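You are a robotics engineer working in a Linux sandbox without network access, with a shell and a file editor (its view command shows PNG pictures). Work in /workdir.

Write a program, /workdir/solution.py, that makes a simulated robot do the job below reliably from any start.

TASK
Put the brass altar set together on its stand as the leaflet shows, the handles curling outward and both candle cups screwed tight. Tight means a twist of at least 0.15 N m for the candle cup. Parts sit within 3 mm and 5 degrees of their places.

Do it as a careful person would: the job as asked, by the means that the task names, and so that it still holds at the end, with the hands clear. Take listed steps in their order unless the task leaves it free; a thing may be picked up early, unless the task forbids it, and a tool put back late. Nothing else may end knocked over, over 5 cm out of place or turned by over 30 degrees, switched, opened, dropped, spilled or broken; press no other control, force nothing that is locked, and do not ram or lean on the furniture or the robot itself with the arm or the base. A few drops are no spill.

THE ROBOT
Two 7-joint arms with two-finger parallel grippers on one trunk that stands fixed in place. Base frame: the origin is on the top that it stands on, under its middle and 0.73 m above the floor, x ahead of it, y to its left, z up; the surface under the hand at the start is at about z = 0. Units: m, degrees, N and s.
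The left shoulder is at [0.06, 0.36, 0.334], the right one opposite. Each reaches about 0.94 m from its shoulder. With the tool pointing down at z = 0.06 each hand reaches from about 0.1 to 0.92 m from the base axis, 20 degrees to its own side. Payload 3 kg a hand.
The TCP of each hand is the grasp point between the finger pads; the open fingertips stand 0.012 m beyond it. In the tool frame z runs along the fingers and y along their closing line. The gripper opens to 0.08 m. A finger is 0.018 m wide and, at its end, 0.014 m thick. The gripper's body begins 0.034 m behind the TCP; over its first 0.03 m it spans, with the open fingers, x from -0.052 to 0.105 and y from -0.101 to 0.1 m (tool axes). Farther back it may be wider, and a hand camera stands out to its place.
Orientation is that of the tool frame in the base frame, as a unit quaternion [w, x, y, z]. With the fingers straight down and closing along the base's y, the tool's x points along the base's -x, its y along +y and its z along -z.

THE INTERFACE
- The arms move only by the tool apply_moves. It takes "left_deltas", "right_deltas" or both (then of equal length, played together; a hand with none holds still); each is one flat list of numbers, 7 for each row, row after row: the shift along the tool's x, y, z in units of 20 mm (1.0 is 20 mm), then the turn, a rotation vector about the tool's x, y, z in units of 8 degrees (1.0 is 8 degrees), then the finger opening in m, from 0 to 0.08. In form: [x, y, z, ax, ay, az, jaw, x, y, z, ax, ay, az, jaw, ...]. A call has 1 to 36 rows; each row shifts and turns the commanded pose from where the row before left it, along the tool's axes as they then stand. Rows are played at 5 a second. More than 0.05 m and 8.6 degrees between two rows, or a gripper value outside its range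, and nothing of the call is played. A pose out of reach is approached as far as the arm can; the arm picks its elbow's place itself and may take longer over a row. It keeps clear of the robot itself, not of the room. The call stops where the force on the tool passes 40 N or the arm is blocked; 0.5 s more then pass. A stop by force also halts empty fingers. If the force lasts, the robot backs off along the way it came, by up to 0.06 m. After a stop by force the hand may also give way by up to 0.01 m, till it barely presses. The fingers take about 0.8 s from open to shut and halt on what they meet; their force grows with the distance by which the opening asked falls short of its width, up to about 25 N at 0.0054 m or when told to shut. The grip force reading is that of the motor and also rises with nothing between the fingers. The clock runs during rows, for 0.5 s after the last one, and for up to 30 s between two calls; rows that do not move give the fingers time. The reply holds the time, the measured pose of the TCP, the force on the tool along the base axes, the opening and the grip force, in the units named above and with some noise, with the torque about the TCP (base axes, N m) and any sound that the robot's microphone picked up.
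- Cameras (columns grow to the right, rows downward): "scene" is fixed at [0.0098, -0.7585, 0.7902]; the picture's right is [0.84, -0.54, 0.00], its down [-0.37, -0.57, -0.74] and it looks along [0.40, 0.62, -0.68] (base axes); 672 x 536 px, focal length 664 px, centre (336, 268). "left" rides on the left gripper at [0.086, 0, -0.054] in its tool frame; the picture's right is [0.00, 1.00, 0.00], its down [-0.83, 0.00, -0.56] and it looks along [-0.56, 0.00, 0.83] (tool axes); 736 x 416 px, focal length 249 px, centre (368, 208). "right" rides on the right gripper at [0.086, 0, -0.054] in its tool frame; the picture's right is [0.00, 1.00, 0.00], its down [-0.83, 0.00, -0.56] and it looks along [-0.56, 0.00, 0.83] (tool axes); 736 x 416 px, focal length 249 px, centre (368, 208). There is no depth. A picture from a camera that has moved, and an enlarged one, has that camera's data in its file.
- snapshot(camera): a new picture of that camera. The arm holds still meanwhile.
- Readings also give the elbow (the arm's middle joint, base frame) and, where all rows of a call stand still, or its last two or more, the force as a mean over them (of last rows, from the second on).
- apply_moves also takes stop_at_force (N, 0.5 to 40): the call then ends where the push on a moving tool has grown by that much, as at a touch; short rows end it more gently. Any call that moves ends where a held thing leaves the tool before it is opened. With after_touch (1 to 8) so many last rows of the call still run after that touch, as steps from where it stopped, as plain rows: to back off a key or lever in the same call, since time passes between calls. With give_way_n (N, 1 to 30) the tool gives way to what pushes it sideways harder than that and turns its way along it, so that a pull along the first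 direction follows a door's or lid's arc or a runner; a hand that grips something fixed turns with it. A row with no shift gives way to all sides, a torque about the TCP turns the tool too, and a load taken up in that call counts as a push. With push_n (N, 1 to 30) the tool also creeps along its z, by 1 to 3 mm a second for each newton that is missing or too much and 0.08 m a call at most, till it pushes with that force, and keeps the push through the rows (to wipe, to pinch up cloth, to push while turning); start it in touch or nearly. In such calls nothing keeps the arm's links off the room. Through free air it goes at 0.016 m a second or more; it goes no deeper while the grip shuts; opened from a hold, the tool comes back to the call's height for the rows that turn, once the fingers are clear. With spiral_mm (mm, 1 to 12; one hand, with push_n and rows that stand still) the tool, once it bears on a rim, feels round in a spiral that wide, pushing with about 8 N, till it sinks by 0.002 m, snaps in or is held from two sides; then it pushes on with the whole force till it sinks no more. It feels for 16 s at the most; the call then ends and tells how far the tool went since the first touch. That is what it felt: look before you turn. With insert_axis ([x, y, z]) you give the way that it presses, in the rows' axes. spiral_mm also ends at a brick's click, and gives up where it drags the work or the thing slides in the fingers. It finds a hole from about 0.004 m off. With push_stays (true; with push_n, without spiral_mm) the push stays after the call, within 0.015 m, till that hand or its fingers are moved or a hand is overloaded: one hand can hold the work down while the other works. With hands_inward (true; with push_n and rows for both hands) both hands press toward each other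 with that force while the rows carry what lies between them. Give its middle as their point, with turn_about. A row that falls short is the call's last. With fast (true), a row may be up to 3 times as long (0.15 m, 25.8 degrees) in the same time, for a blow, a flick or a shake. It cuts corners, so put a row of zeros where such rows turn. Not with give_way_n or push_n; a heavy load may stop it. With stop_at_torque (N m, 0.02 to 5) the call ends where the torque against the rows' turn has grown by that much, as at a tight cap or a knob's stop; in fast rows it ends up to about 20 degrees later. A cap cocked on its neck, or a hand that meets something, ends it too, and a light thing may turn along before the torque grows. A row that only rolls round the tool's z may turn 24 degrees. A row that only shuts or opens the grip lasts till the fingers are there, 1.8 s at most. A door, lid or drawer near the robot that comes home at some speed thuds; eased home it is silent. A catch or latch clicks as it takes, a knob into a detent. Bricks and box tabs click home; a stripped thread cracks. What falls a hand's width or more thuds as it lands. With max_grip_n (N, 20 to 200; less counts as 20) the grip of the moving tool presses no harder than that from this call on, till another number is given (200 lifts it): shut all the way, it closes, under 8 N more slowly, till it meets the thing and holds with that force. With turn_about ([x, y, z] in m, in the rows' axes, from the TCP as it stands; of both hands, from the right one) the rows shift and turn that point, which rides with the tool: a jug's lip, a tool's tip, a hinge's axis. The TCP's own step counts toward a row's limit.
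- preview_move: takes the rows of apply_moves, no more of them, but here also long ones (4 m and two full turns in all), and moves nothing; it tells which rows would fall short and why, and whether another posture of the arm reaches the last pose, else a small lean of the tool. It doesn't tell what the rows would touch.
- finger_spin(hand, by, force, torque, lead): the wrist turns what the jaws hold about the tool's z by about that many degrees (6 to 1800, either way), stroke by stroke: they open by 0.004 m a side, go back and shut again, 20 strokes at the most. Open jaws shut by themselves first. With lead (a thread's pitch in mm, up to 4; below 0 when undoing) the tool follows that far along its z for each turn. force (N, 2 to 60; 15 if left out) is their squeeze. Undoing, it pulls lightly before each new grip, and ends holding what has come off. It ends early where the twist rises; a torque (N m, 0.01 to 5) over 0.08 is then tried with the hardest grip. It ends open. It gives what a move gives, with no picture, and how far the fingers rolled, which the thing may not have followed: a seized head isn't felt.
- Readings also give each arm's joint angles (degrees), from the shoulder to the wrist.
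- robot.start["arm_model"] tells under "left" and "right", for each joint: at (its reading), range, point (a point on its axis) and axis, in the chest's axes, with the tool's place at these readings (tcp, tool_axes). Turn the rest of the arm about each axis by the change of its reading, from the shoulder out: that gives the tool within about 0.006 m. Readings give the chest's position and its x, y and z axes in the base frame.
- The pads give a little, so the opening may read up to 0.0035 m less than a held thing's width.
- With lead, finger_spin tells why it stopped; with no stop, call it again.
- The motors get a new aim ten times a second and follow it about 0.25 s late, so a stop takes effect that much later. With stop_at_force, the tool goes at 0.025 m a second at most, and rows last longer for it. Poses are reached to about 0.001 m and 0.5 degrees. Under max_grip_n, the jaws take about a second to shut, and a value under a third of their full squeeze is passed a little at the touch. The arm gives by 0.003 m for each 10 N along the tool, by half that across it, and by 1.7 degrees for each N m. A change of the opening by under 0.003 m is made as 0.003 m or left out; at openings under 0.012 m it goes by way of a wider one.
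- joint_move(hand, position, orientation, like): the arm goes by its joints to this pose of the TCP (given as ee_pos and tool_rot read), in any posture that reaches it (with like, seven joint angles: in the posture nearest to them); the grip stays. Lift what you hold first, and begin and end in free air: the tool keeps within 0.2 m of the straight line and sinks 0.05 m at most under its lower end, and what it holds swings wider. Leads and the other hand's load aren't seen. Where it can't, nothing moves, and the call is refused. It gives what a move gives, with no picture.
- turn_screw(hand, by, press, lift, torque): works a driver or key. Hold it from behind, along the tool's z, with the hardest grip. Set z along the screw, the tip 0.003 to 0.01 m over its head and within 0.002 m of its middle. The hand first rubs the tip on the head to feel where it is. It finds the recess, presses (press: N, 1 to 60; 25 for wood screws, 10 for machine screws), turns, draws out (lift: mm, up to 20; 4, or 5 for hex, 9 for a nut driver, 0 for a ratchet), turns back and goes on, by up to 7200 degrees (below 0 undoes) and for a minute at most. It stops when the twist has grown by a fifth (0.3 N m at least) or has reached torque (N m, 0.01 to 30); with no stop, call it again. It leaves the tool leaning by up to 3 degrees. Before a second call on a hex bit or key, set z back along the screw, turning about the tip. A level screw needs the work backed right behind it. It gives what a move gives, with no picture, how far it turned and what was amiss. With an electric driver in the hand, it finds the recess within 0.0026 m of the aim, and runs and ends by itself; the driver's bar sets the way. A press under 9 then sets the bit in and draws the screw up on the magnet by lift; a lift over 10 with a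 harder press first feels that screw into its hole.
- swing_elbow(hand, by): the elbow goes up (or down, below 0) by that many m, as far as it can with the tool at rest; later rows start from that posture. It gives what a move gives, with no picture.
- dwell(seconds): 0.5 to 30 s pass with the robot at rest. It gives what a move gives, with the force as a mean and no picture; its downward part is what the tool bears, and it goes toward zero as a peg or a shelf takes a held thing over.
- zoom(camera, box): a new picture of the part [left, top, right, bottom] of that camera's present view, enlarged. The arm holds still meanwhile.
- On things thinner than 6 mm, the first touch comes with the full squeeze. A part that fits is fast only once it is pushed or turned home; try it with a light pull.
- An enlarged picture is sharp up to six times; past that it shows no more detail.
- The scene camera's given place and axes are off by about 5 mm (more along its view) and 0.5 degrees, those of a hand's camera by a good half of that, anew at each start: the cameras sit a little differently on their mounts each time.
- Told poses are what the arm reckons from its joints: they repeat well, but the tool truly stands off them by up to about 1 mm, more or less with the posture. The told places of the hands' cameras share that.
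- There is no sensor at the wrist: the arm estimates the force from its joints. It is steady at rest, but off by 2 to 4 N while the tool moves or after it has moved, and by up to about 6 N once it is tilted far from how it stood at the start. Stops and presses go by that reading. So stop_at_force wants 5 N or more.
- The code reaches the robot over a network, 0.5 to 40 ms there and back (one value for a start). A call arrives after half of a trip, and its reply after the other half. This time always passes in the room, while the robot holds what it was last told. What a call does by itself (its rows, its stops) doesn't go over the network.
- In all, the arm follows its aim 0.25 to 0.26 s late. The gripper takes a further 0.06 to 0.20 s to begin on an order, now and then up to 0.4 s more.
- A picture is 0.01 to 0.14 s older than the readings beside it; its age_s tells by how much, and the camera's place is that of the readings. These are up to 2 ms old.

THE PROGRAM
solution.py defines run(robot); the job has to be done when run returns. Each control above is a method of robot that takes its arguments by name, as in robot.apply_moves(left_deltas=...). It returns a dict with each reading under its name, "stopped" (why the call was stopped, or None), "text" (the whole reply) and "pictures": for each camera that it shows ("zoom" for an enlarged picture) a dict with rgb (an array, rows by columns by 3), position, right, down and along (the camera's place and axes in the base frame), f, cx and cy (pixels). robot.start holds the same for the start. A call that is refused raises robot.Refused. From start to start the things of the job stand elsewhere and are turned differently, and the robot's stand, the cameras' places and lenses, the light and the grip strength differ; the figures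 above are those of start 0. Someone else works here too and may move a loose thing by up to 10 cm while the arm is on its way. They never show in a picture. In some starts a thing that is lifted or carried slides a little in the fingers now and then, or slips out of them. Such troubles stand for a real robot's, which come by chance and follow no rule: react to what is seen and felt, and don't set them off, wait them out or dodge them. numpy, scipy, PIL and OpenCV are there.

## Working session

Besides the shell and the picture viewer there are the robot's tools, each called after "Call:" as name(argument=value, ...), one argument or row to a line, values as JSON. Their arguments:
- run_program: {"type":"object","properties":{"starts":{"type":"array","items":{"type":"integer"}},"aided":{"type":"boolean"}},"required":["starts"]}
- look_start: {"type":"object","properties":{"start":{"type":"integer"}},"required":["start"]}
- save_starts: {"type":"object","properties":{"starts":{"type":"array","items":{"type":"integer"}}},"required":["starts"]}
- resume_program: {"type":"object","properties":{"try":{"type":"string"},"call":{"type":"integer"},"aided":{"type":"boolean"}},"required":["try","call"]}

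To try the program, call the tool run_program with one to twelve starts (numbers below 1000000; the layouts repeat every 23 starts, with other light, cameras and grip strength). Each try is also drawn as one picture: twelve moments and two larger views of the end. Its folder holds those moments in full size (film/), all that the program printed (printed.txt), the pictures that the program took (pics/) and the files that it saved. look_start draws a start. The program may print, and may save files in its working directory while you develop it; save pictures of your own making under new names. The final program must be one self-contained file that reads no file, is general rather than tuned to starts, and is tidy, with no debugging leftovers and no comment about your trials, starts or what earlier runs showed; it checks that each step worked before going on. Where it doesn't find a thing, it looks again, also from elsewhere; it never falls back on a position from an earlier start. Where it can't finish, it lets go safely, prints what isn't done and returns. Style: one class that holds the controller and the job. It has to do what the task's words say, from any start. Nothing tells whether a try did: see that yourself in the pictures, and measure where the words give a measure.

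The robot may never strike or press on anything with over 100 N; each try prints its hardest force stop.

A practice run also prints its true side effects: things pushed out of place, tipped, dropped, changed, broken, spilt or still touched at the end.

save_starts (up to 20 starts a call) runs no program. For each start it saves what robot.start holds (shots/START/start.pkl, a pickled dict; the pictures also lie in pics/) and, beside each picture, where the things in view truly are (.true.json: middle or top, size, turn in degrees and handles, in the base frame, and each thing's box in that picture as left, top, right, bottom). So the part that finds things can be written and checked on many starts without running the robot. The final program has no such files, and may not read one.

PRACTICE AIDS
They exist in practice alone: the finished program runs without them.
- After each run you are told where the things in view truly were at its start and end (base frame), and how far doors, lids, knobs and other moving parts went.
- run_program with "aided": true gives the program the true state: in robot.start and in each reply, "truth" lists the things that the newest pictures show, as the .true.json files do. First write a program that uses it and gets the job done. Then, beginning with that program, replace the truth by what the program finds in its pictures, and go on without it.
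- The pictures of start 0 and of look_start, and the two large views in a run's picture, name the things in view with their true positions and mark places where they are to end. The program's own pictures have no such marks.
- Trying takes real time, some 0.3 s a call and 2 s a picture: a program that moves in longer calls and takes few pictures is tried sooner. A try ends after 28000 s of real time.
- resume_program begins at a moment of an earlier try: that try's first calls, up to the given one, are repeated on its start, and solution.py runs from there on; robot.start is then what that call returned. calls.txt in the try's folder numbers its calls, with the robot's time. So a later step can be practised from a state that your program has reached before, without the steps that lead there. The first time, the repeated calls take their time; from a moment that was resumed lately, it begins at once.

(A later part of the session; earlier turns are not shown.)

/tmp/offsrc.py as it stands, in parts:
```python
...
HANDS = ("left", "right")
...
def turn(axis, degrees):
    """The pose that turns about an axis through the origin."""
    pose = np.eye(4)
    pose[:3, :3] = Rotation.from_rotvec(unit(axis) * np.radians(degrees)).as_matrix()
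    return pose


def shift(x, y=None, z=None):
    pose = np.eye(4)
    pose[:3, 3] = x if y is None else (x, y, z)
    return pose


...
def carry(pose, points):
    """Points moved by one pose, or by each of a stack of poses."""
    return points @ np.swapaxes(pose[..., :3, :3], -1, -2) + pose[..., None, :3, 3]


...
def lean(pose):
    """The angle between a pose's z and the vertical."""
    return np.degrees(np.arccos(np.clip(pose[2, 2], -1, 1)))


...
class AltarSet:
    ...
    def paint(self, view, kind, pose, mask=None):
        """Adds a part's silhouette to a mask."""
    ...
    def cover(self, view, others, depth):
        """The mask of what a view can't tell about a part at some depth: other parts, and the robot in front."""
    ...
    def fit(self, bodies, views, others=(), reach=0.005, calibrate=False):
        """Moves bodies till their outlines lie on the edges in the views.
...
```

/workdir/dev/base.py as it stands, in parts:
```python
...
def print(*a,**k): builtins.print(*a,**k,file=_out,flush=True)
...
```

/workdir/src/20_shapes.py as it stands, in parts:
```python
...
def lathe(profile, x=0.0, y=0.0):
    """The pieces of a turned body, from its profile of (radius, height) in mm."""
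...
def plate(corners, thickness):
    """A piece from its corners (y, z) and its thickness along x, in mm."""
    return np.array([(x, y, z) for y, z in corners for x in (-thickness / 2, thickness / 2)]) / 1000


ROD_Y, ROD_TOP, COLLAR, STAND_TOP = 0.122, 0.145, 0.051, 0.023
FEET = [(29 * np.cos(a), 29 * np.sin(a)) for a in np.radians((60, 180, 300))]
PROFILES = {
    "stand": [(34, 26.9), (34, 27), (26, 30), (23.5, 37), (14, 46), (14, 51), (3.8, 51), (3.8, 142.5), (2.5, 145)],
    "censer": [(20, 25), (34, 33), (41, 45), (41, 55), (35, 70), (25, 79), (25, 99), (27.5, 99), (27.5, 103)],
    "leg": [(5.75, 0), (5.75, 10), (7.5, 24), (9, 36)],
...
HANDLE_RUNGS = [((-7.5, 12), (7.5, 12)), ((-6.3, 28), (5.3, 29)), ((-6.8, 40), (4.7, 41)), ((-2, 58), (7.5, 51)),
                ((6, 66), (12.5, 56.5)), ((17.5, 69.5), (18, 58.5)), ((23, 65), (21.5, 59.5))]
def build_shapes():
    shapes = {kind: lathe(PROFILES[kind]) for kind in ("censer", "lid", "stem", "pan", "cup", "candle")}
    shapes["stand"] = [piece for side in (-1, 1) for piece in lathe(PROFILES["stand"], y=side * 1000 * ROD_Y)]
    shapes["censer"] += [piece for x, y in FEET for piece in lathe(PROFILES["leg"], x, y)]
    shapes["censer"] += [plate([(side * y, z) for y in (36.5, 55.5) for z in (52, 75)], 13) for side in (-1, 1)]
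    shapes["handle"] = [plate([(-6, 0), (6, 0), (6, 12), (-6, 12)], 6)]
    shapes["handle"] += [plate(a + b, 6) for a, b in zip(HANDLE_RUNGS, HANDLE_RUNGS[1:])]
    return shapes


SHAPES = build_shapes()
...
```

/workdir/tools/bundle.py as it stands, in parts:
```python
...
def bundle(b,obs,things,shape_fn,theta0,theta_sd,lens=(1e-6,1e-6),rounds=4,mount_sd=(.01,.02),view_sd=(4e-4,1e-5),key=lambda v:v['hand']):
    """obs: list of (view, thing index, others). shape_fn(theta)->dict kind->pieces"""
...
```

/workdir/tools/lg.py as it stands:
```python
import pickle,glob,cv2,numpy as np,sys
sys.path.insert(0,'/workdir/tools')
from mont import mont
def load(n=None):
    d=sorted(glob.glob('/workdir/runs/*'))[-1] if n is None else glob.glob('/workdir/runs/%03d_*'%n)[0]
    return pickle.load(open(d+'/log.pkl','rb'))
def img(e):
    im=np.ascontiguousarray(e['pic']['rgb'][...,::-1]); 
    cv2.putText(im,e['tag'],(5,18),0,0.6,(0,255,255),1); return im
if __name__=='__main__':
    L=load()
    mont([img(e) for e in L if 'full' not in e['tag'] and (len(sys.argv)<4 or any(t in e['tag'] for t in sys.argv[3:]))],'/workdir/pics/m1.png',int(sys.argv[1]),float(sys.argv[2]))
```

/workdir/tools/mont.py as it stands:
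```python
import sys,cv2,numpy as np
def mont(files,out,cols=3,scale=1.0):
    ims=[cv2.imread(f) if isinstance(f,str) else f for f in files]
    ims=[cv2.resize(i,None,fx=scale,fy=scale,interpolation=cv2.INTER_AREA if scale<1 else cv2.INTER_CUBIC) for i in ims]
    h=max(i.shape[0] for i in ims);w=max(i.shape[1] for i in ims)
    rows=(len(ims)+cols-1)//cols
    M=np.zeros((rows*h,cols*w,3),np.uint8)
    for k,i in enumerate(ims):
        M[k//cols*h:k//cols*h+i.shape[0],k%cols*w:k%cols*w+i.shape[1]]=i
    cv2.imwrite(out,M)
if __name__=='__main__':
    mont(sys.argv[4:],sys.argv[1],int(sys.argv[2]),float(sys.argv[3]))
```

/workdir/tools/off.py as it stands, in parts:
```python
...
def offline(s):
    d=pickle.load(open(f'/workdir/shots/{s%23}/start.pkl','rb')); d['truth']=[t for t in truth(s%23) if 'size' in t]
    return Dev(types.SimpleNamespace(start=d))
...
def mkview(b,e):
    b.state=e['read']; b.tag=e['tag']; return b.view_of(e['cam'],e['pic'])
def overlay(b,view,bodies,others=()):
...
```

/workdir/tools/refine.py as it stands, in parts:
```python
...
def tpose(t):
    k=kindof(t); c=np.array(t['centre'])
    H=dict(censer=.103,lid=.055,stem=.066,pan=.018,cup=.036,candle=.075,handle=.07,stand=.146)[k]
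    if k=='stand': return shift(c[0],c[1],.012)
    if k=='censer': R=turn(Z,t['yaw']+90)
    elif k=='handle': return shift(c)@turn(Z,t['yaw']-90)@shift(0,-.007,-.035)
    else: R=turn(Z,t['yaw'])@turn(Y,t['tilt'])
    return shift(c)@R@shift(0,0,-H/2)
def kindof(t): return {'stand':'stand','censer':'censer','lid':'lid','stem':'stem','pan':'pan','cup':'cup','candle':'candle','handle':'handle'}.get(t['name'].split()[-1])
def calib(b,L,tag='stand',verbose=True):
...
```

```bash
cd /workdir && cat > /tmp/t5.py <<'EOF'
exec(open('/workdir/tools/bundle.py').read())
import re
PR=dict(
 censer="(8,25),(20,26.5),(34,33),(41,45),(41,55),(35,70),(25,79),(25,99),(27.5,99),(27.5,103)",
 leg="(5.75,0),(5.75,10),(7.5,24),(9,36)",
 lid="(20,0),(21.5,2),(21.5,6),(28,6),(28,11),(23,19),(13,26),(5,27.5),(5,31),(9.5,35),(9.5,45),(1,55)",
 stem="(14,0),(14,4),(9.7,7),(15,15),(17,23),(16,31),(9.4,44),(8.7,56),(12,60),(12,66)",
 pan="(14,0),(14,4),(28,7),(28,18)",
 cup="(10.7,0),(10.7,3.5),(8.8,6),(14,14),(14,36)",candle="(6,0),(8,3),(8,70),(3,75)")
PR={k:np.array(eval('['+v+']'),float) for k,v in PR.items()}
T0={};SD={};IDX={}
for k,p in PR.items():
    idx=[]
    for i,(r,z) in enumerate(p):
        rn=idx[-1][0] if i and p[i-1,0]==r else '%s.r%d'%(k,i); zn=idx[-1][1] if i and p[i-1,1]==z else '%s.z%d'%(k,i)
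        T0[rn]=r;T0[zn]=z; idx.append((rn,zn))
    IDX[k]=idx; SD[idx[0][1]]=.01
    if k!='leg': SD[idx[-1][1]]=.2
T0.update(e0=36.5,e1=55.5,ez0=52,ez1=75,ew=13,fr=29)
for i,r in enumerate(HANDLE_RUNGS):
    for j in (0,1): T0['h%d%dy'%(i,j)],T0['h%d%dz'%(i,j)]=r[j]; SD['h%d%dy'%(i,j)]=SD['h%d%dz'%(i,j)]=.01
def sf(t):
    pr={k:[(t[a],t[c]) for a,c in idx] for k,idx in IDX.items()}
    S={k:lathe(pr[k]) for k in pr if k!='leg'}
    S['censer']+=[p for a in np.radians((60,180,300)) for p in lathe(pr['leg'],t['fr']*np.cos(a),t['fr']*np.sin(a))]
    S['censer']+=[plate([(s*y,z) for y in(t['e0'],t['e1']) for z in(t['ez0'],t['ez1'])],t['ew']) for s in(-1,1)]
    S['stand']=STAND
    return S
T0={k:v for k,v in T0.items() if not re.match(r'h\d',k)}
STAND=SHAPES['stand']; SHAPES.update(sf(T0))
b=offline(2); L=load(10)
C=calib(b,L)
things=[dict(kind=kindof(t),pose=tpose(t)) for t in b.truth if kindof(t)]
obs=[];use=[]
for th in things:
    kind=th['kind']
    if kind=='handle': continue
    oth=[o for o in things if o is not th]
    if kind=='stand':
        th['sd']=[1e-5]*6; use.append(th); obs+=[(v,len(use)-1,[]) for h in HANDS for v in C[h][1]]; continue
    h='left' if th['pose'][1,3]>0 else 'right'
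    V=[mkview(b,e) for e in L if e['tag']==kind and e['cam']==h][::-1]
    best=None
    for yaw in (range(0,360,45) if kind=='cup' else [0]):
        c=carry(th['pose'],np.array([[0,0,.018]]))[0]
        body=dict(kind=kind,pose=shift(c)@turn(Z,yaw)@shift(-c)@th['pose'],doubt=[.005]*3+[.1,.1,.5])
        b.fit([body],V,oth,reach=.006)
        if best is None or body['match']>best['match']: best=body
    body=best; b.fit([body],V,oth,reach=.002); th['pose']=body['pose']; th['sd']=[.003]*3+[.05]*3
    print(kind,h,body['pose'][:3,3]*1000,'lean %.2f'%lean(body['pose']),'%.2f'%body['match'],body['count'])
    use.append(th); obs+=[(v,len(use)-1,oth) for v in V]
t,m=bundle(b,obs,use,sf,T0,SD,rounds=4)
for k,idx in IDX.items(): print(k,[(round(float(t[a]),1),round(float(t[c]),1)) for a,c in idx])
for u in use: print(u['kind'],u['pose'][:3,3]*1000,'%.2f'%lean(u['pose']))
ims=[]
for kind,ks in (('censer',(5,4,3,2)),('lid',(5,4)),('stem',(4,9)),('pan',(5,3)),('cup',(0,3,9)),('candle',(3,)),):
    O=[o for o in obs if use[o[1]]['kind']==kind]
    for k in ks: v,i,oth=O[k]; ims.append(overlay(b,v,[use[i]],oth)[:,160:576])
mont(ims,'/workdir/pics/m1.png',5,0.93)
EOF
time python3 /tmp/t5.py
```

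```text
left [334.6773  -4.4077  12.7675] [-0.01  0.1  -0.04] 0.93 mount [-0.34  0.01 -2.34] [-0.3  -0.2  -0.24] bias [ 0.0723  0.0757 -0.0009] viewoff 0.18
right [334.8695  -5.8256  14.0206] [-0.04  0.06 -0.08] 0.89 mount [-1.72  0.65  1.19] [ 0.1 -0.2 -0.1] bias [ 0.099  -0.0168 -0.0006] viewoff 0.2
censer left [469.4236 395.5448  12.2969] lean 0.46 0.49 2953
cup left [368.3735 408.7631  26.1024] lean 89.54 0.77 483
cup right [ 403.4026 -242.1591   27.6453] lean 89.82 0.74 884
stem left [296.7166 390.0352  11.7939] lean 0.06 0.75 1141
stem right [ 482.4627 -232.3789   13.2443] lean 0.12 0.79 1073
lid right [ 323.6411 -408.7738   13.3404] lean 0.13 0.71 1444
pan left [249.5988 284.4176  11.8279] lean 0.83 0.89 1273
pan right [ 406.6344 -402.2972   13.5396] lean 0.38 0.82 1208
candle right [ 449.641  -165.8157   13.404 ] lean 0.25 0.77 712
candle left [449.7055 155.4182  11.5239] lean 0.19 0.76 879
median |r| mm 0.095 per view [0.39, 0.17, 0.13, 0.17, 0.1, 0.11, 0.06, 0.03, None, 0.08, 0.03, 0.09, 0.07, 0.07, 0.09, 0.14, 0.08, 0.16, 0.1, 0.08, 0.08, 0.11, 0.14, 0.11, 0.08, 0.08, 0.07, 0.06, 0.06, 0.06, 0.11, 0.12, 0.02, 0.03, 0.04, 0.04, 0.08, 0.04, 0.02, 0.03, 0.03, 0.06, 0.06, 0.07, 0.04, 0.07, 0.06, 0.06, 0.08, 0.03, 0.05, 0.04, 0.03, 0.06, 0.14, 0.14, 0.15, 0.15, 0.11, 0.2, 0.13, 0.16, 0.15, 0.12, 0.17, 0.08, 0.07, 0.11, 0.22, 0.18, 0.14, 0.16, 0.25, 0.13, 0.14, 0.19, 0.17, 0.14, 0.1, 0.09]
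censer.r0=8.00(2.00) censer.z0=25.00(0.01) censer.r1=19.19(1.79) censer.z1=28.27(0.93) censer.r2=33.83(0.32) censer.z2=35.56(0.30) censer.r3=42.01(0.10) censer.z3=49.13(0.28) censer.z4=51.87(0.58) censer.r5=35.67(0.21) censer.z5=72.43(0.33) censer.r6=25.51(0.07) censer.z6=79.40(0.38) censer.z7=99.66(0.23) censer.r8=28.10(0.08) censer.z9=102.59(0.14) leg.r0=5.56(0.05) leg.z0=0.00(0.01) leg.z1=9.13(0.49) leg.r2=7.73(0.11) leg.z2=23.73(0.64) leg.r3=9.48(0.12) leg.z3=35.50(0.36) lid.r0=18.78(0.57) lid.z0=-0.00(0.01) lid.r1=21.33(0.33) lid.z1=1.87(0.44) lid.z2=7.91(0.31) lid.r3=28.04(0.07) lid.z4=10.19(0.39) lid.r5=24.23(0.29) lid.z5=17.31(0.51) lid.r6=13.43(0.54) lid.z6=26.06(0.45) lid.r7=4.93(0.19) lid.z7=28.08(0.50) lid.z8=31.15(0.42) lid.r9=9.52(0.06) lid.z9=35.13(0.37) lid.z10=44.93(0.35) lid.r11=0.84(0.33) lid.z11=55.02(0.19) stem.r0=13.92(0.06) stem.z0=-0.00(0.01) stem.z1=4.12(0.25) stem.r2=9.02(0.34) stem.z2=7.79(0.51) stem.r3=14.08(0.58) stem.z3=16.17(1.09) stem.r4=16.81(0.05) stem.z4=21.91(0.24) stem.r5=16.08(0.07) stem.z5=30.57(0.31) stem.r6=9.47(0.13) stem.z6=42.94(0.35) stem.r7=8.41(0.10) stem.z7=55.07(0.30) stem.r8=12.00(0.05) stem.z8=60.22(0.22) stem.z9=66.16(0.11) pan.r0=14.04(0.15) pan.z0=0.00(0.01) pan.z1=4.23(0.43) pan.r2=28.10(0.04) pan.z2=7.92(0.09) pan.z3=17.96(0.09) cup.r0=11.03(0.06) cup.z0=-0.00(0.01) cup.z1=2.84(0.29) cup.r2=9.01(0.12) cup.z2=6.00(0.20) cup.r3=14.33(0.04) cup.z3=14.22(0.19) cup.z4=36.19(0.08) candle.r0=6.00(2.00) candle.z0=0.00(0.01) candle.r1=8.00(0.02) candle.z1=3.02(2.00) candle.z2=69.92(0.27) candle.r3=2.97(0.20) candle.z3=74.99(0.20) e0=39.00(0.17) e1=55.59(0.10) ez0=54.78(0.26) ez1=76.83(0.19) ew=13.19(0.11) fr=29.08(0.05)
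left t [-0.35  0.22 -2.54] r [-0.31 -0.17 -0.26] f 0.0000 k -0.0000 w [ 0.01 -0.74 -0.95] sd [0.1  0.14 0.17 0.36 0.35 0.19 0.   0.  ]
right t [-2.06  0.66  1.  ] r [ 0.11 -0.12 -0.16] f 0.0000 k -0.0000 w [ 0.16  0.8  -2.04] sd [0.1  0.12 0.17 0.35 0.38 0.21 0.   0.  ]
view off sd [0.23 0.22 0.21 0.   0.   0.  ]
censer [(8.0, 25.0), (19.2, 28.3), (33.8, 35.6), (42.0, 49.1), (42.0, 51.9), (35.7, 72.4), (25.5, 79.4), (25.5, 99.7), (28.1, 99.7), (28.1, 102.6)]
leg [(5.6, 0.0), (5.6, 9.1), (7.7, 23.7), (9.5, 35.5)]
lid [(18.8, -0.0), (21.3, 1.9), (21.3, 7.9), (28.0, 7.9), (28.0, 10.2), (24.2, 17.3), (13.4, 26.1), (4.9, 28.1), (4.9, 31.2), (9.5, 35.1), (9.5, 44.9), (0.8, 55.0)]
stem [(13.9, -0.0), (13.9, 4.1), (9.0, 7.8), (14.1, 16.2), (16.8, 21.9), (16.1, 30.6), (9.5, 42.9), (8.4, 55.1), (12.0, 60.2), (12.0, 66.2)]
pan [(14.0, 0.0), (14.0, 4.2), (28.1, 7.9), (28.1, 18.0)]
cup [(11.0, -0.0), (11.0, 2.8), (9.0, 6.0), (14.3, 14.2), (14.3, 36.2)]
candle [(6.0, 0.0), (8.0, 3.0), (8.0, 69.9), (3.0, 75.0)]
censer [469.7948 394.7863  11.5671] 0.08
cup [368.6116 408.3159  24.852 ] 89.80
cup [ 403.4653 -241.1596   25.4226] 89.72
stem [296.6528 389.1129  10.8046] 0.17
stem [ 482.543  -231.4032   11.1592] 0.26
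lid [ 323.7289 -408.2034   11.3292] 0.07
pan [249.8522 283.7438  11.021 ] 0.13
pan [ 406.8338 -401.6496   11.404 ] 0.10
candle [ 449.7546 -164.9955   11.4803] 0.10
candle [449.6576 154.623   10.9551] 0.16
stand [335.      -5.      12.0002] 0.00
real	0m12.192s
user	0m16.050s
sys	0m0.778s
```

View /workdir/pics/m1.png

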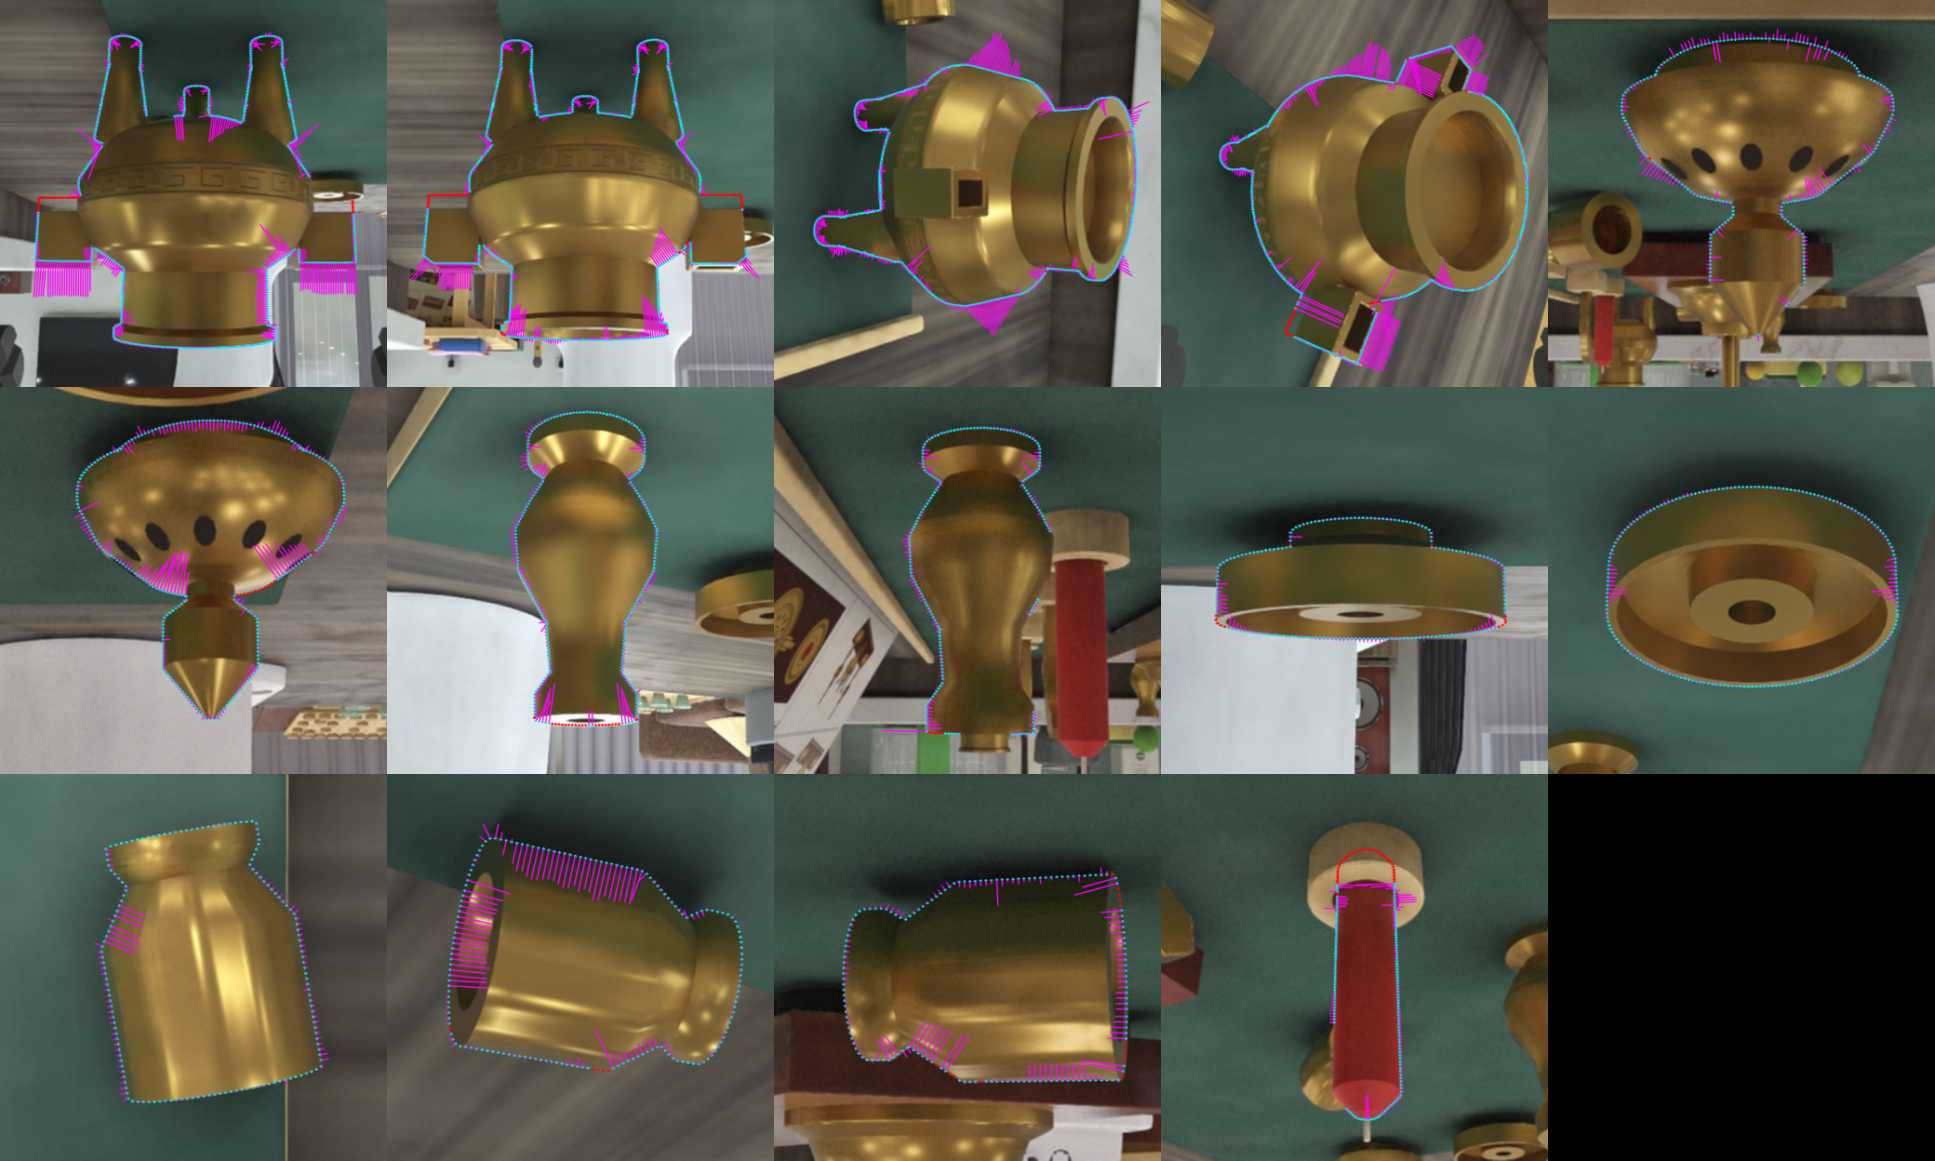

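```bash
cd /workdir && python3 - <<'EOF'
s=open('src/20_shapes.py').read()
s=s.replace("0.122, 0.145, 0.051, 0.023","0.122, 0.146, 0.052, 0.024").replace("[(34, 26.9), (34, 27), (26, 30), (23.5, 37), (14, 46), (14, 51), (3.8, 51), (3.8, 142.5), (2.5, 145)]","[(33.9, 27.9), (33.9, 28), (27.5, 31), (25, 37), (13.7, 46.5), (13.7, 52), (3.7, 52), (3.7, 143.7), (2.5, 146)]")
open('src/20_shapes.py','w').write(s)
s=open('/tmp/t5.py').read()
s=s.replace('censer="(8,25),(20,26.5),(34,33),(41,45),(41,55),(35,70),(25,79),(25,99),(27.5,99),(27.5,103)"','censer="(8,27),(22,29.5),(34,36),(41.9,49),(41,62),(35,73),(25.5,79.4),(25.5,99.7),(28,99.7),(28,103)"')
s=s.replace("e0=36.5,e1=55.5,ez0=52,ez1=75","e0=36.5,e1=55.5,ez0=58,ez1=78")
s=s.replace('lid="(20,0),(21.5,2),(21.5,6),(28,6),(28,11),(23,19),(13,26),(5,27.5),(5,31),(9.5,35),(9.5,45),(1,55)"','lid="(19,0),(21.3,2),(21.3,8),(28,8),(28,10),(24,18),(14,26),(5,28),(5,31),(9.5,35),(9.5,45),(1,55)"')
s=s.replace("SD[idx[0][1]]=.01","SD[idx[0][1]]=.01 if k!='censer' else 2")
s=s.replace("SD['h%d%dy'%(i,j)]=SD['h%d%dz'%(i,j)]=.01","SD['h%d%dy'%(i,j)]=SD['h%d%dz'%(i,j)]=.01")
s=s.replace("('lid',(5,4)),('stem',(4,9)),('pan',(5,3)),('cup',(0,3,9)),('candle',(3,)),","('censer',(1,0)),('lid',(5,4,3,2))")
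open('/tmp/t5.py','w').write(s)
EOF
python3 /tmp/t5.py | grep -v -e '^median' | sed -e 's/^censer.r0.*e0=/e0=/' | tail -24; python3 - <<'EOF'
import sys; sys.path.insert(0,'/workdir/tools')
from lg import *
L=load(8)
mont([img(e) for e in L if 'handle' in e['tag'] and 'full' not in e['tag']]+[img(e) for e in L if 'candle_x' in e['tag']],'/workdir/pics/m2.png',2,1)
EOF
```

```text
candle right [ 449.6843 -165.788    13.375 ] lean 0.23 0.77 713
candle left [449.7325 155.4449  11.4834] lean 0.16 0.76 879
e0=38.98(0.16) e1=55.54(0.09) ez0=59.63(0.14) ez1=79.13(0.14) ew=12.96(0.10) fr=29.05(0.05)
left t [-0.36  0.22 -2.38] r [-0.31 -0.17 -0.25] f -0.0000 k -0.0000 w [ 0.   -0.77 -0.05] sd [0.1  0.13 0.17 0.35 0.34 0.18 0.   0.  ]
right t [-2.06  0.65  1.17] r [ 0.12 -0.12 -0.16] f 0.0000 k 0.0000 w [ 0.15  0.83 -1.13] sd [0.1  0.12 0.17 0.35 0.38 0.2  0.   0.  ]
view off sd [0.24 0.21 0.19 0.   0.   0.  ]
censer [(8.0, 27.0), (22.0, 30.2), (33.7, 35.5), (42.0, 49.2), (42.0, 59.4), (35.3, 73.1), (25.5, 79.2), (25.5, 99.7), (28.1, 99.7), (28.1, 102.6)]
leg [(5.5, 0.0), (5.5, 8.8), (7.6, 22.7), (9.5, 35.7)]
lid [(18.1, -0.0), (21.2, 2.0), (21.2, 8.2), (28.0, 8.2), (28.0, 10.5), (24.3, 17.4), (13.6, 26.2), (4.9, 28.4), (4.9, 31.3), (9.5, 35.4), (9.5, 45.1), (1.0, 55.0)]
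stem [(13.9, -0.0), (13.9, 4.1), (9.0, 7.9), (14.2, 16.5), (16.8, 21.9), (16.1, 30.5), (9.5, 42.9), (8.4, 55.0), (12.0, 60.2), (12.0, 66.1)]
pan [(14.0, 0.0), (14.0, 4.3), (28.1, 7.9), (28.1, 18.0)]
cup [(11.0, -0.0), (11.0, 2.8), (9.0, 6.0), (14.3, 14.2), (14.3, 36.2)]
candle [(6.0, 0.0), (8.0, 3.0), (8.0, 69.9), (3.0, 75.0)]
censer [469.9002 394.8368  12.3541] 0.07
cup [368.6036 408.3008  25.7793] 89.85
cup [ 403.4147 -241.1249   26.2963] 89.70
stem [296.623  389.0774  11.7182] 0.19
stem [ 482.529  -231.3574   12.0559] 0.27
lid [ 323.7192 -408.1682   12.0044] 0.05
pan [249.841  283.7177  11.9159] 0.13
pan [ 406.8084 -401.6219   12.2931] 0.10
candle [ 449.7704 -164.9535   12.3246] 0.07
candle [449.6481 154.6249  11.7961] 0.15
stand [335.      -5.      12.0001] 0.00
```

View /workdir/pics/m1.png

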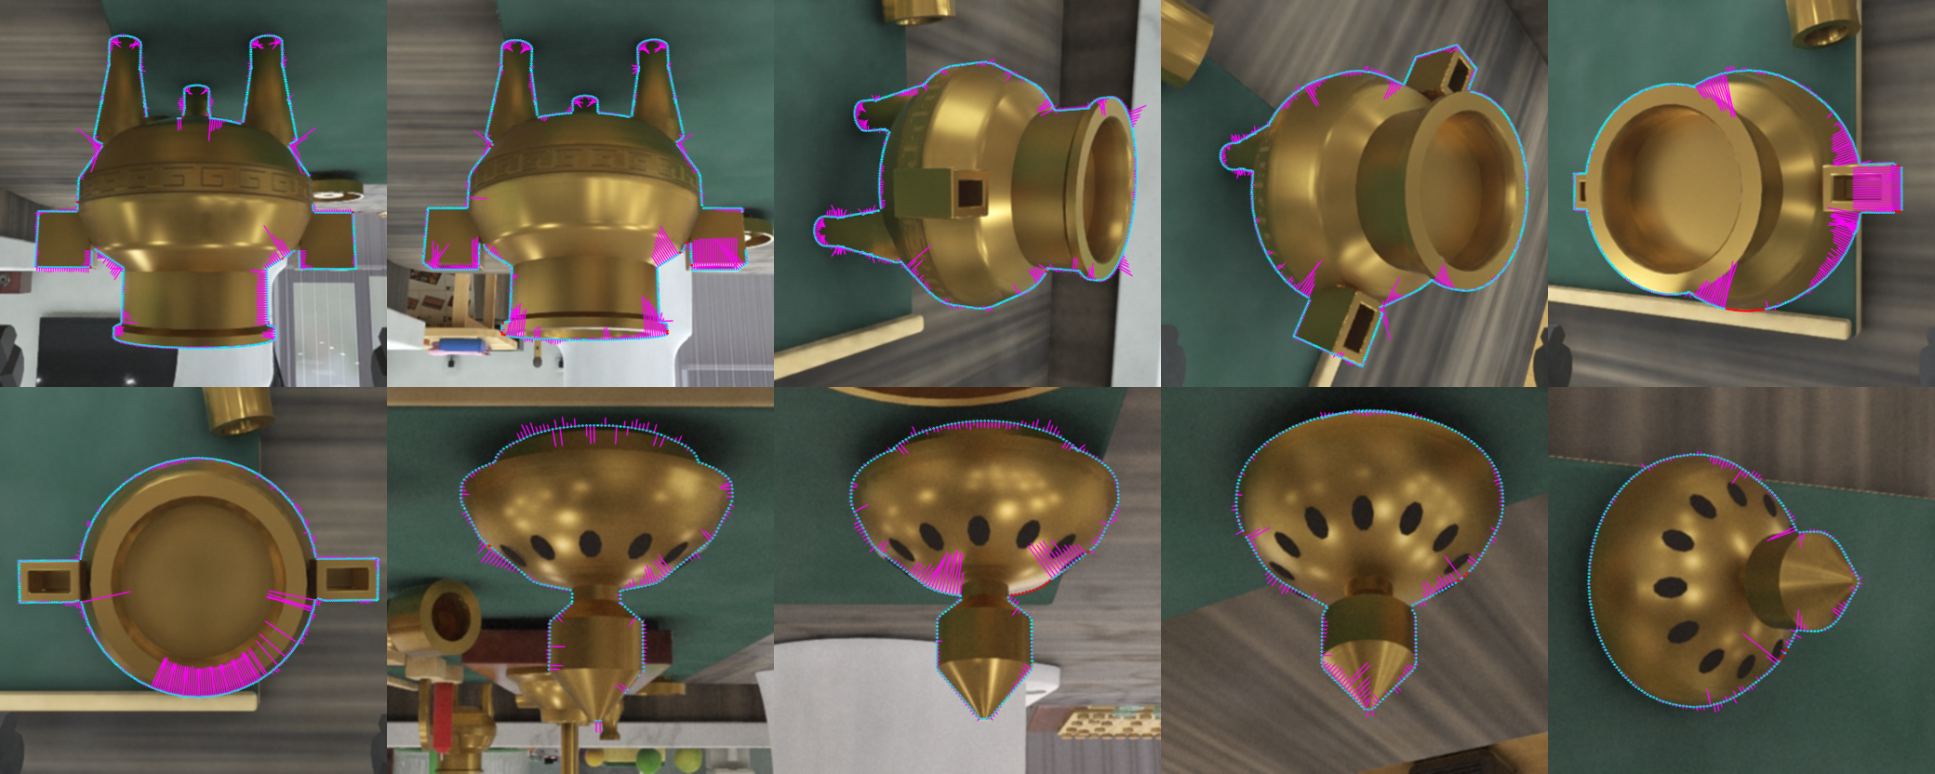

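View /workdir/pics/m2.png

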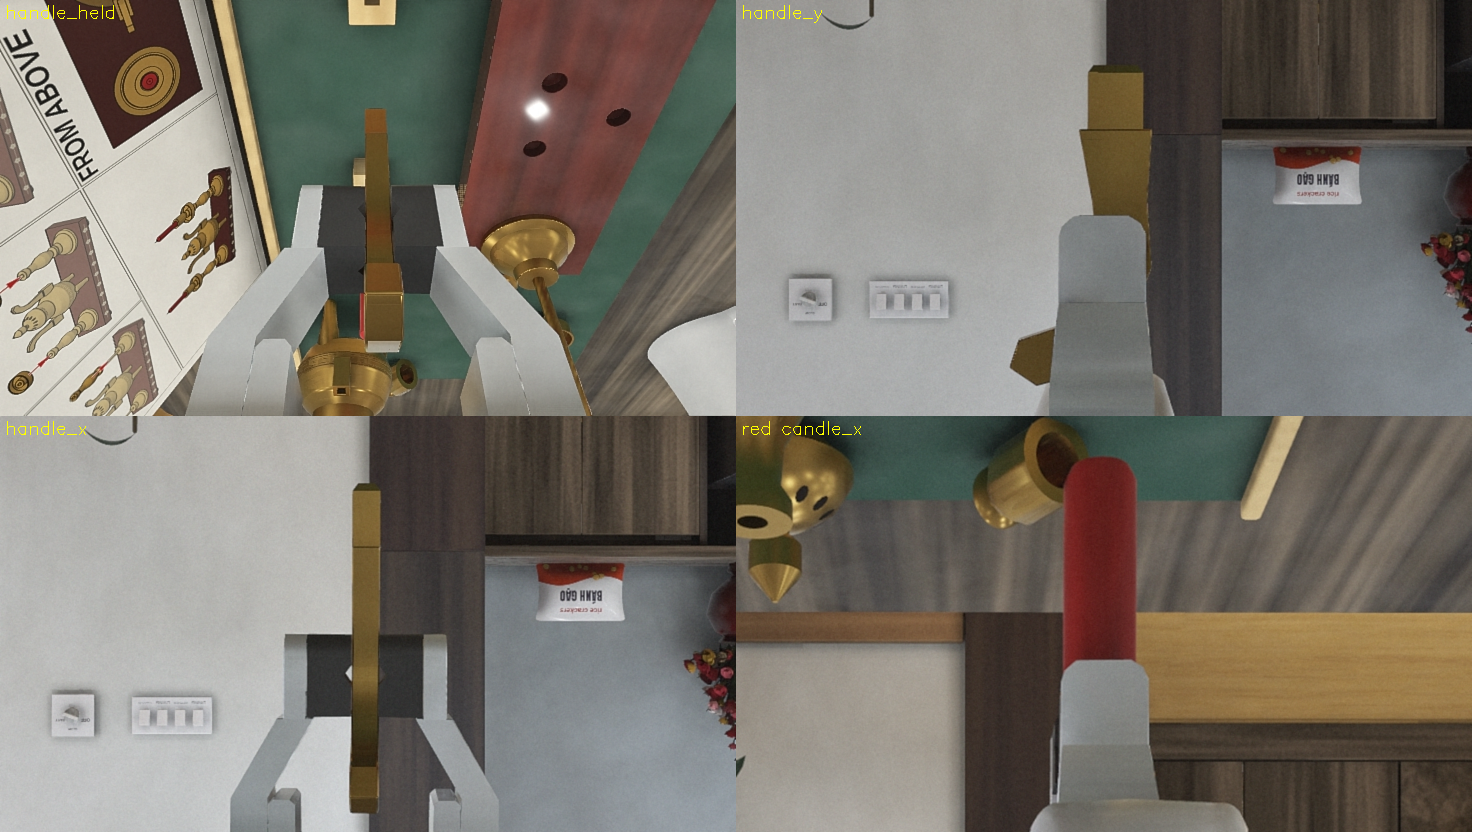

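```bash
cd /workdir && python3 - <<'EOF'
import re
s=open('src/20_shapes.py').read()
a=s.index('    "censer": [(20'); z=s.index('}\nHANDLE')
s=s[:a]+'''    "censer": [(8, 27), (22, 30), (33.7, 35.5), (42, 49.3), (42, 59.5), (35.3, 73.2), (25.5, 79.3), (25.5, 99.9),
               (28.1, 99.9), (28.1, 102.9)],
    "leg": [(5.5, 0.2), (5.5, 9), (7.6, 23), (9.5, 36)],
    "lid": [(18.5, 0), (21.3, 2), (21.3, 8), (28, 8), (28, 10.4), (24.3, 17.4), (13.6, 26.2), (4.9, 28.3), (4.9, 31.2),
            (9.5, 35.2), (9.5, 45), (1, 55)],
    "stem": [(13.95, 0), (13.95, 4), (9, 8), (16.8, 21.5), (16.1, 30.5), (9.5, 43), (8.4, 55), (12, 60.1), (12, 66)],
    "pan": [(14, 0), (14, 4.2), (28.05, 8), (28.05, 18)],
    "cup": [(11, 0), (11, 2.9), (9, 6), (14.25, 14.1), (14.25, 36.1)],
    "candle": [(6, 0), (8, 3), (8, 70), (3, 75)],
    "ring": [(15, 0), (15, 14)],
'''+s[z:]
s=s.replace("for z in (52, 75)]","for z in (59.8, 79.3)]").replace('"cup", "candle")}','"cup", "candle", "ring")}')
s=s.replace("    return shapes\n","    shapes[\"block\"] = [plate([(y, z) for y in (-14, 14) for z in (-2, 12)], 20)]\n    return shapes\n")
open('src/20_shapes.py','w').write(s)
EOF
cat > /tmp/t6.py <<'EOF'
exec(open('/workdir/tools/bundle.py').read())
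T0={};SD={}
for i,r in enumerate(HANDLE_RUNGS):
    for j in (0,1): T0['h%d%dy'%(i,j)],T0['h%d%dz'%(i,j)]=r[j]
for k in T0: SD[k]=1.0
SD['h00z']=SD['h01z']=.01; SD['h00y']=SD['h01y']=.05
T0['th']=6
def rungs(t): return [tuple((t['h%d%dy'%(i,j)],t['h%d%dz'%(i,j)]) for j in(0,1)) for i in range(len(HANDLE_RUNGS))]
def sf(t):
    R=rungs(t); return dict(stand=STAND,handle=[plate([(-6,0),(6,0),(6,12),(-6,12)],6)]+[plate(a+c,t['th']) for a,c in zip(R,R[1:])])
STAND=SHAPES['stand']
obs=[];use=[]
for run,s,tag in ((10,2,'stand'),(9,0,'cal_full')):
    b=offline(s); L=load(run); C=calib(b,L,tag)
    things=[dict(kind=kindof(t),pose=tpose(t)) for t in b.truth if kindof(t)]
    for th in list(things):
        if th['kind']=='handle': things.append(dict(kind='block',pose=th['pose'].copy()))
        if th['kind']=='candle': things.append(dict(kind='ring',pose=th['pose'].copy()))
    for th in things:
        kind=th['kind']; oth=[o for o in things if o is not th]
        if kind=='stand':
            th['sd']=[1e-5]*6; use.append(th); V=[v for h in HANDS for v in C[h][1]]
        elif kind=='handle':
            h='left' if th['pose'][1,3]>0 else 'right'
            V=[mkview(b,e) for e in L if e['tag'].startswith(kind) and e['cam']==h][::-1]
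            if run==10: V=V[:4]
            th['sd']=[.001,.0003,.0002,.003,.003,.01]; use.append(th)
        else: continue
        for v in V: v['key']=v['hand']+str(run)
        obs+=[(v,len(use)-1,oth) for v in V]
t,m=bundle(b,obs,use,sf,T0,SD,rounds=5,key=lambda v:v['key'])
print([[(round(float(a),1),round(float(c),1)) for a,c in r] for r in rungs(t)])
for u in use: print(u['kind'],u['pose'][:3,3]*1000,Rotation.from_matrix(u['pose'][:3,:3]).as_euler('xyz',degrees=True))
ims=[]
for v,i,oth in obs:
    if use[i]['kind']=='handle':
        im=overlay(b,v,[use[i]],oth)
        for o in oth:
            if o['kind'] in('block','ring'): cv2.drawContours(im,cv2.findContours(b.paint(v,o['kind'],o['pose']),0,1)[0],-1,(0,255,0),1)
        ims.append(im[:,160:576])
mont(ims,'/workdir/pics/m1.png',5,0.93)
EOF
python3 /tmp/t6.py | grep -v -e '^median' -e '^h00' | tail -14
```

```text
left [334.705   -5.2724  11.0008] [ 0.02 -0.01 -0.13] 0.96 mount [-1.23 -0.09  2.51] [ 0.17  0.14 -0.05] bias [ 0.0012 -0.0569 -0.1216] viewoff 0.12
right [335.0761  -4.4143  11.1601] [ 0.1  -0.02  0.24] 0.96 mount [0.56 1.94 4.63] [-0.19 -0.15 -0.08] bias [ 0.0345 -0.0195 -0.0105] viewoff 0.16
left10 t [-0.4  -0.01 -2.2 ] r [-0.32 -0.18 -0.26] f -0.0000 k -0.0000 w [ 0.15 -0.66  0.12] sd [0.14 0.18 0.21 0.37 0.36 0.19 0.   0.  ]
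left9 t [-1.6   0.05  2.57] r [ 0.18  0.21 -0.17] f 0.0000 k -0.0000 w [0.32 0.27 1.05] sd [0.26 0.3  0.5  0.56 0.63 0.22 0.   0.  ]
right10 t [-2.13  0.64  1.22] r [ 0.1  -0.11 -0.17] f 0.0000 k -0.0000 w [ 0.13  0.83 -1.21] sd [0.14 0.16 0.21 0.37 0.41 0.21 0.   0.  ]
right9 t [1.18 2.55 4.62] r [-0.1  -0.25  0.15] f 0.0000 k 0.0000 w [ 0.02 -0.46  0.84] sd [0.25 0.29 0.48 0.54 0.6  0.23 0.   0.  ]
view off sd [0.24 0.21 0.18 0.   0.   0.  ]
[[(-7.5, 12.0), (7.5, 12.0)], [(-6.4, 28.3), (4.8, 29.1)], [(-7.5, 41.2), (4.0, 41.0)], [(-2.9, 57.3), (7.0, 51.6)], [(6.4, 66.4), (12.2, 56.9)], [(17.8, 69.5), (18.0, 58.7)], [(23.1, 65.4), (21.2, 59.8)]]
handle [449.8759 -79.8611  14.1082] [   0.0565    0.0187 -179.9362]
handle [450.3393  69.8722  14.0205] [ 0.0259 -0.0217 -0.0503]
stand [335.      -5.      11.9997] [ 0.  0. -0.]
handle [450. -79.  14.] [   0.    0. -180.]
handle [450.  70.  14.] [0. 0. 0.]
stand [335.  -5.  12.] [ 0. -0. -0.]
```

View /workdir/pics/m1.png

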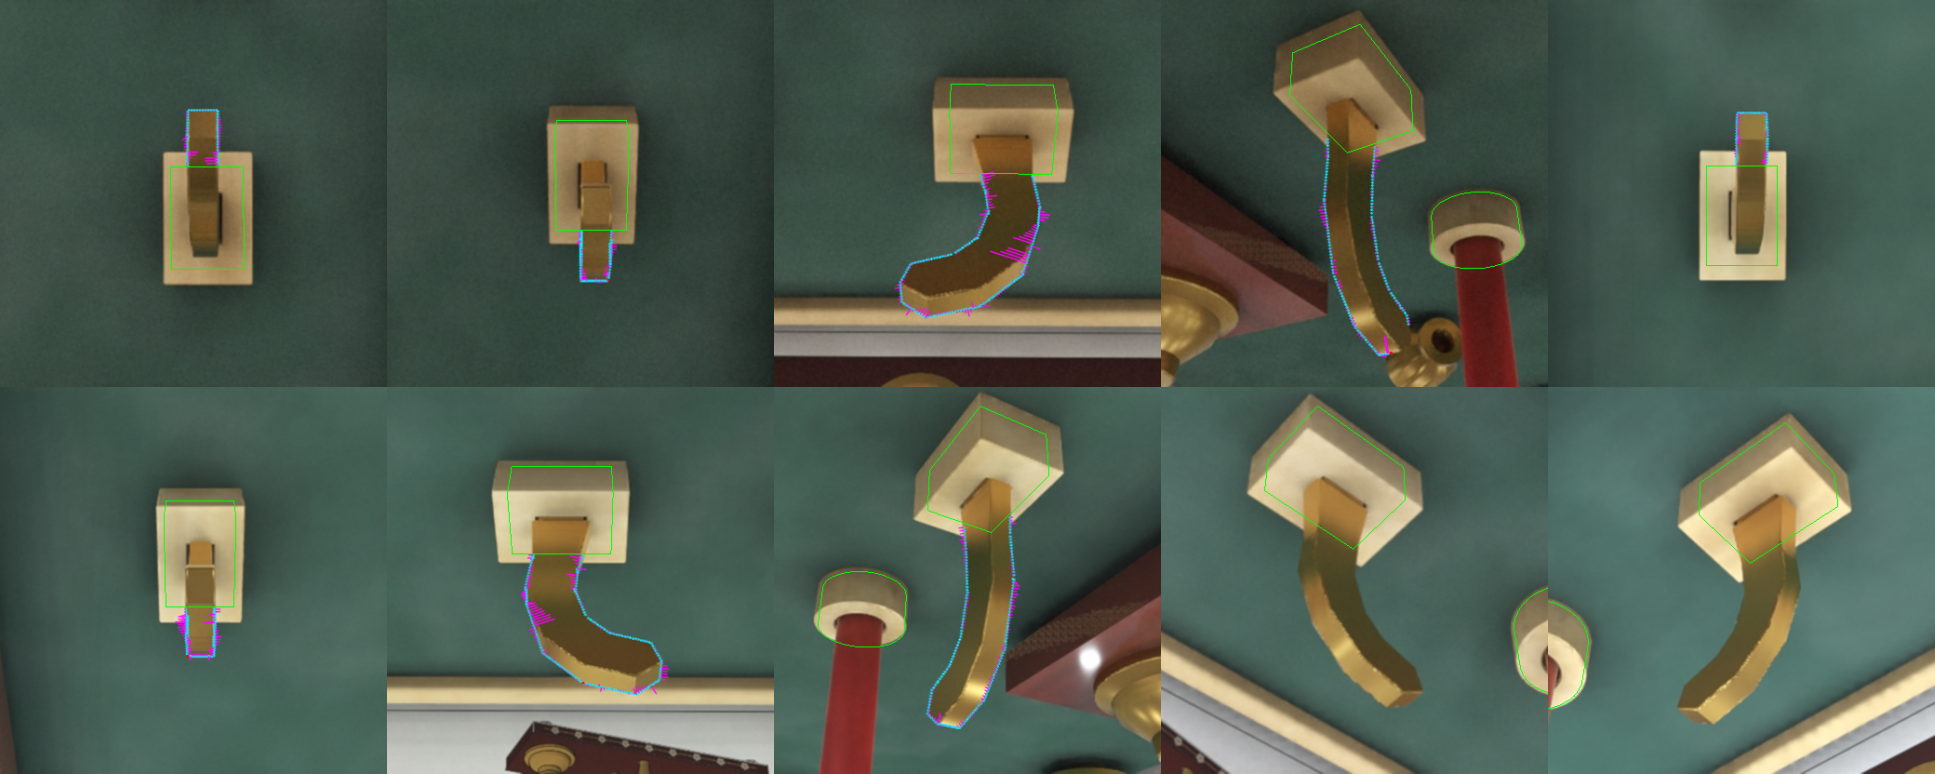

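```bash
cd /workdir && cat > /tmp/t7.py <<'EOF'
exec(open('/workdir/tools/refine.py').read())
b=offline(0); L=load(9)
ims=[]
for e in L:
    if e['tag'] in('handle_a','censer_a','censer_b','cal1_full'):
        v=mkview(b,e); m=b.cover(v,[],.2); im=v['rgb'][...,::-1].clip(0,255).astype('u1'); im[m>0,2]=255; ims.append(im)
        print(e['tag'],e['read']['left_grip_width'],e['read']['right_grip_width'])
for s in (8,7,19):
    ims.append(cv2.imread(f'/workdir/shots/{s}/pics/000_scene.png')[:416])
mont(ims,'/workdir/pics/m1.png',3,.85)
print([t for t in b.truth if 'leaf' in t['name']])
EOF
python3 /tmp/t7.py
```

```text
cal1_full 0.0801 0.0801
handle_a 0.0801 0.0801
censer_a 0.0801 0.0801
censer_b 0.0801 0.0801
cal1_full 0.0801 0.0801
handle_a 0.0801 0.0801
[{'name': 'altar set leaflet', 'centre': [0.64, -0.005, 0.133], 'size': [0.42, 0.193, 0.265], 'yaw': -90.0, 'tilt': 0, 'foot_top_z': [0.0, 0.265], 'box': [393, 154, 736, 416]}]
```

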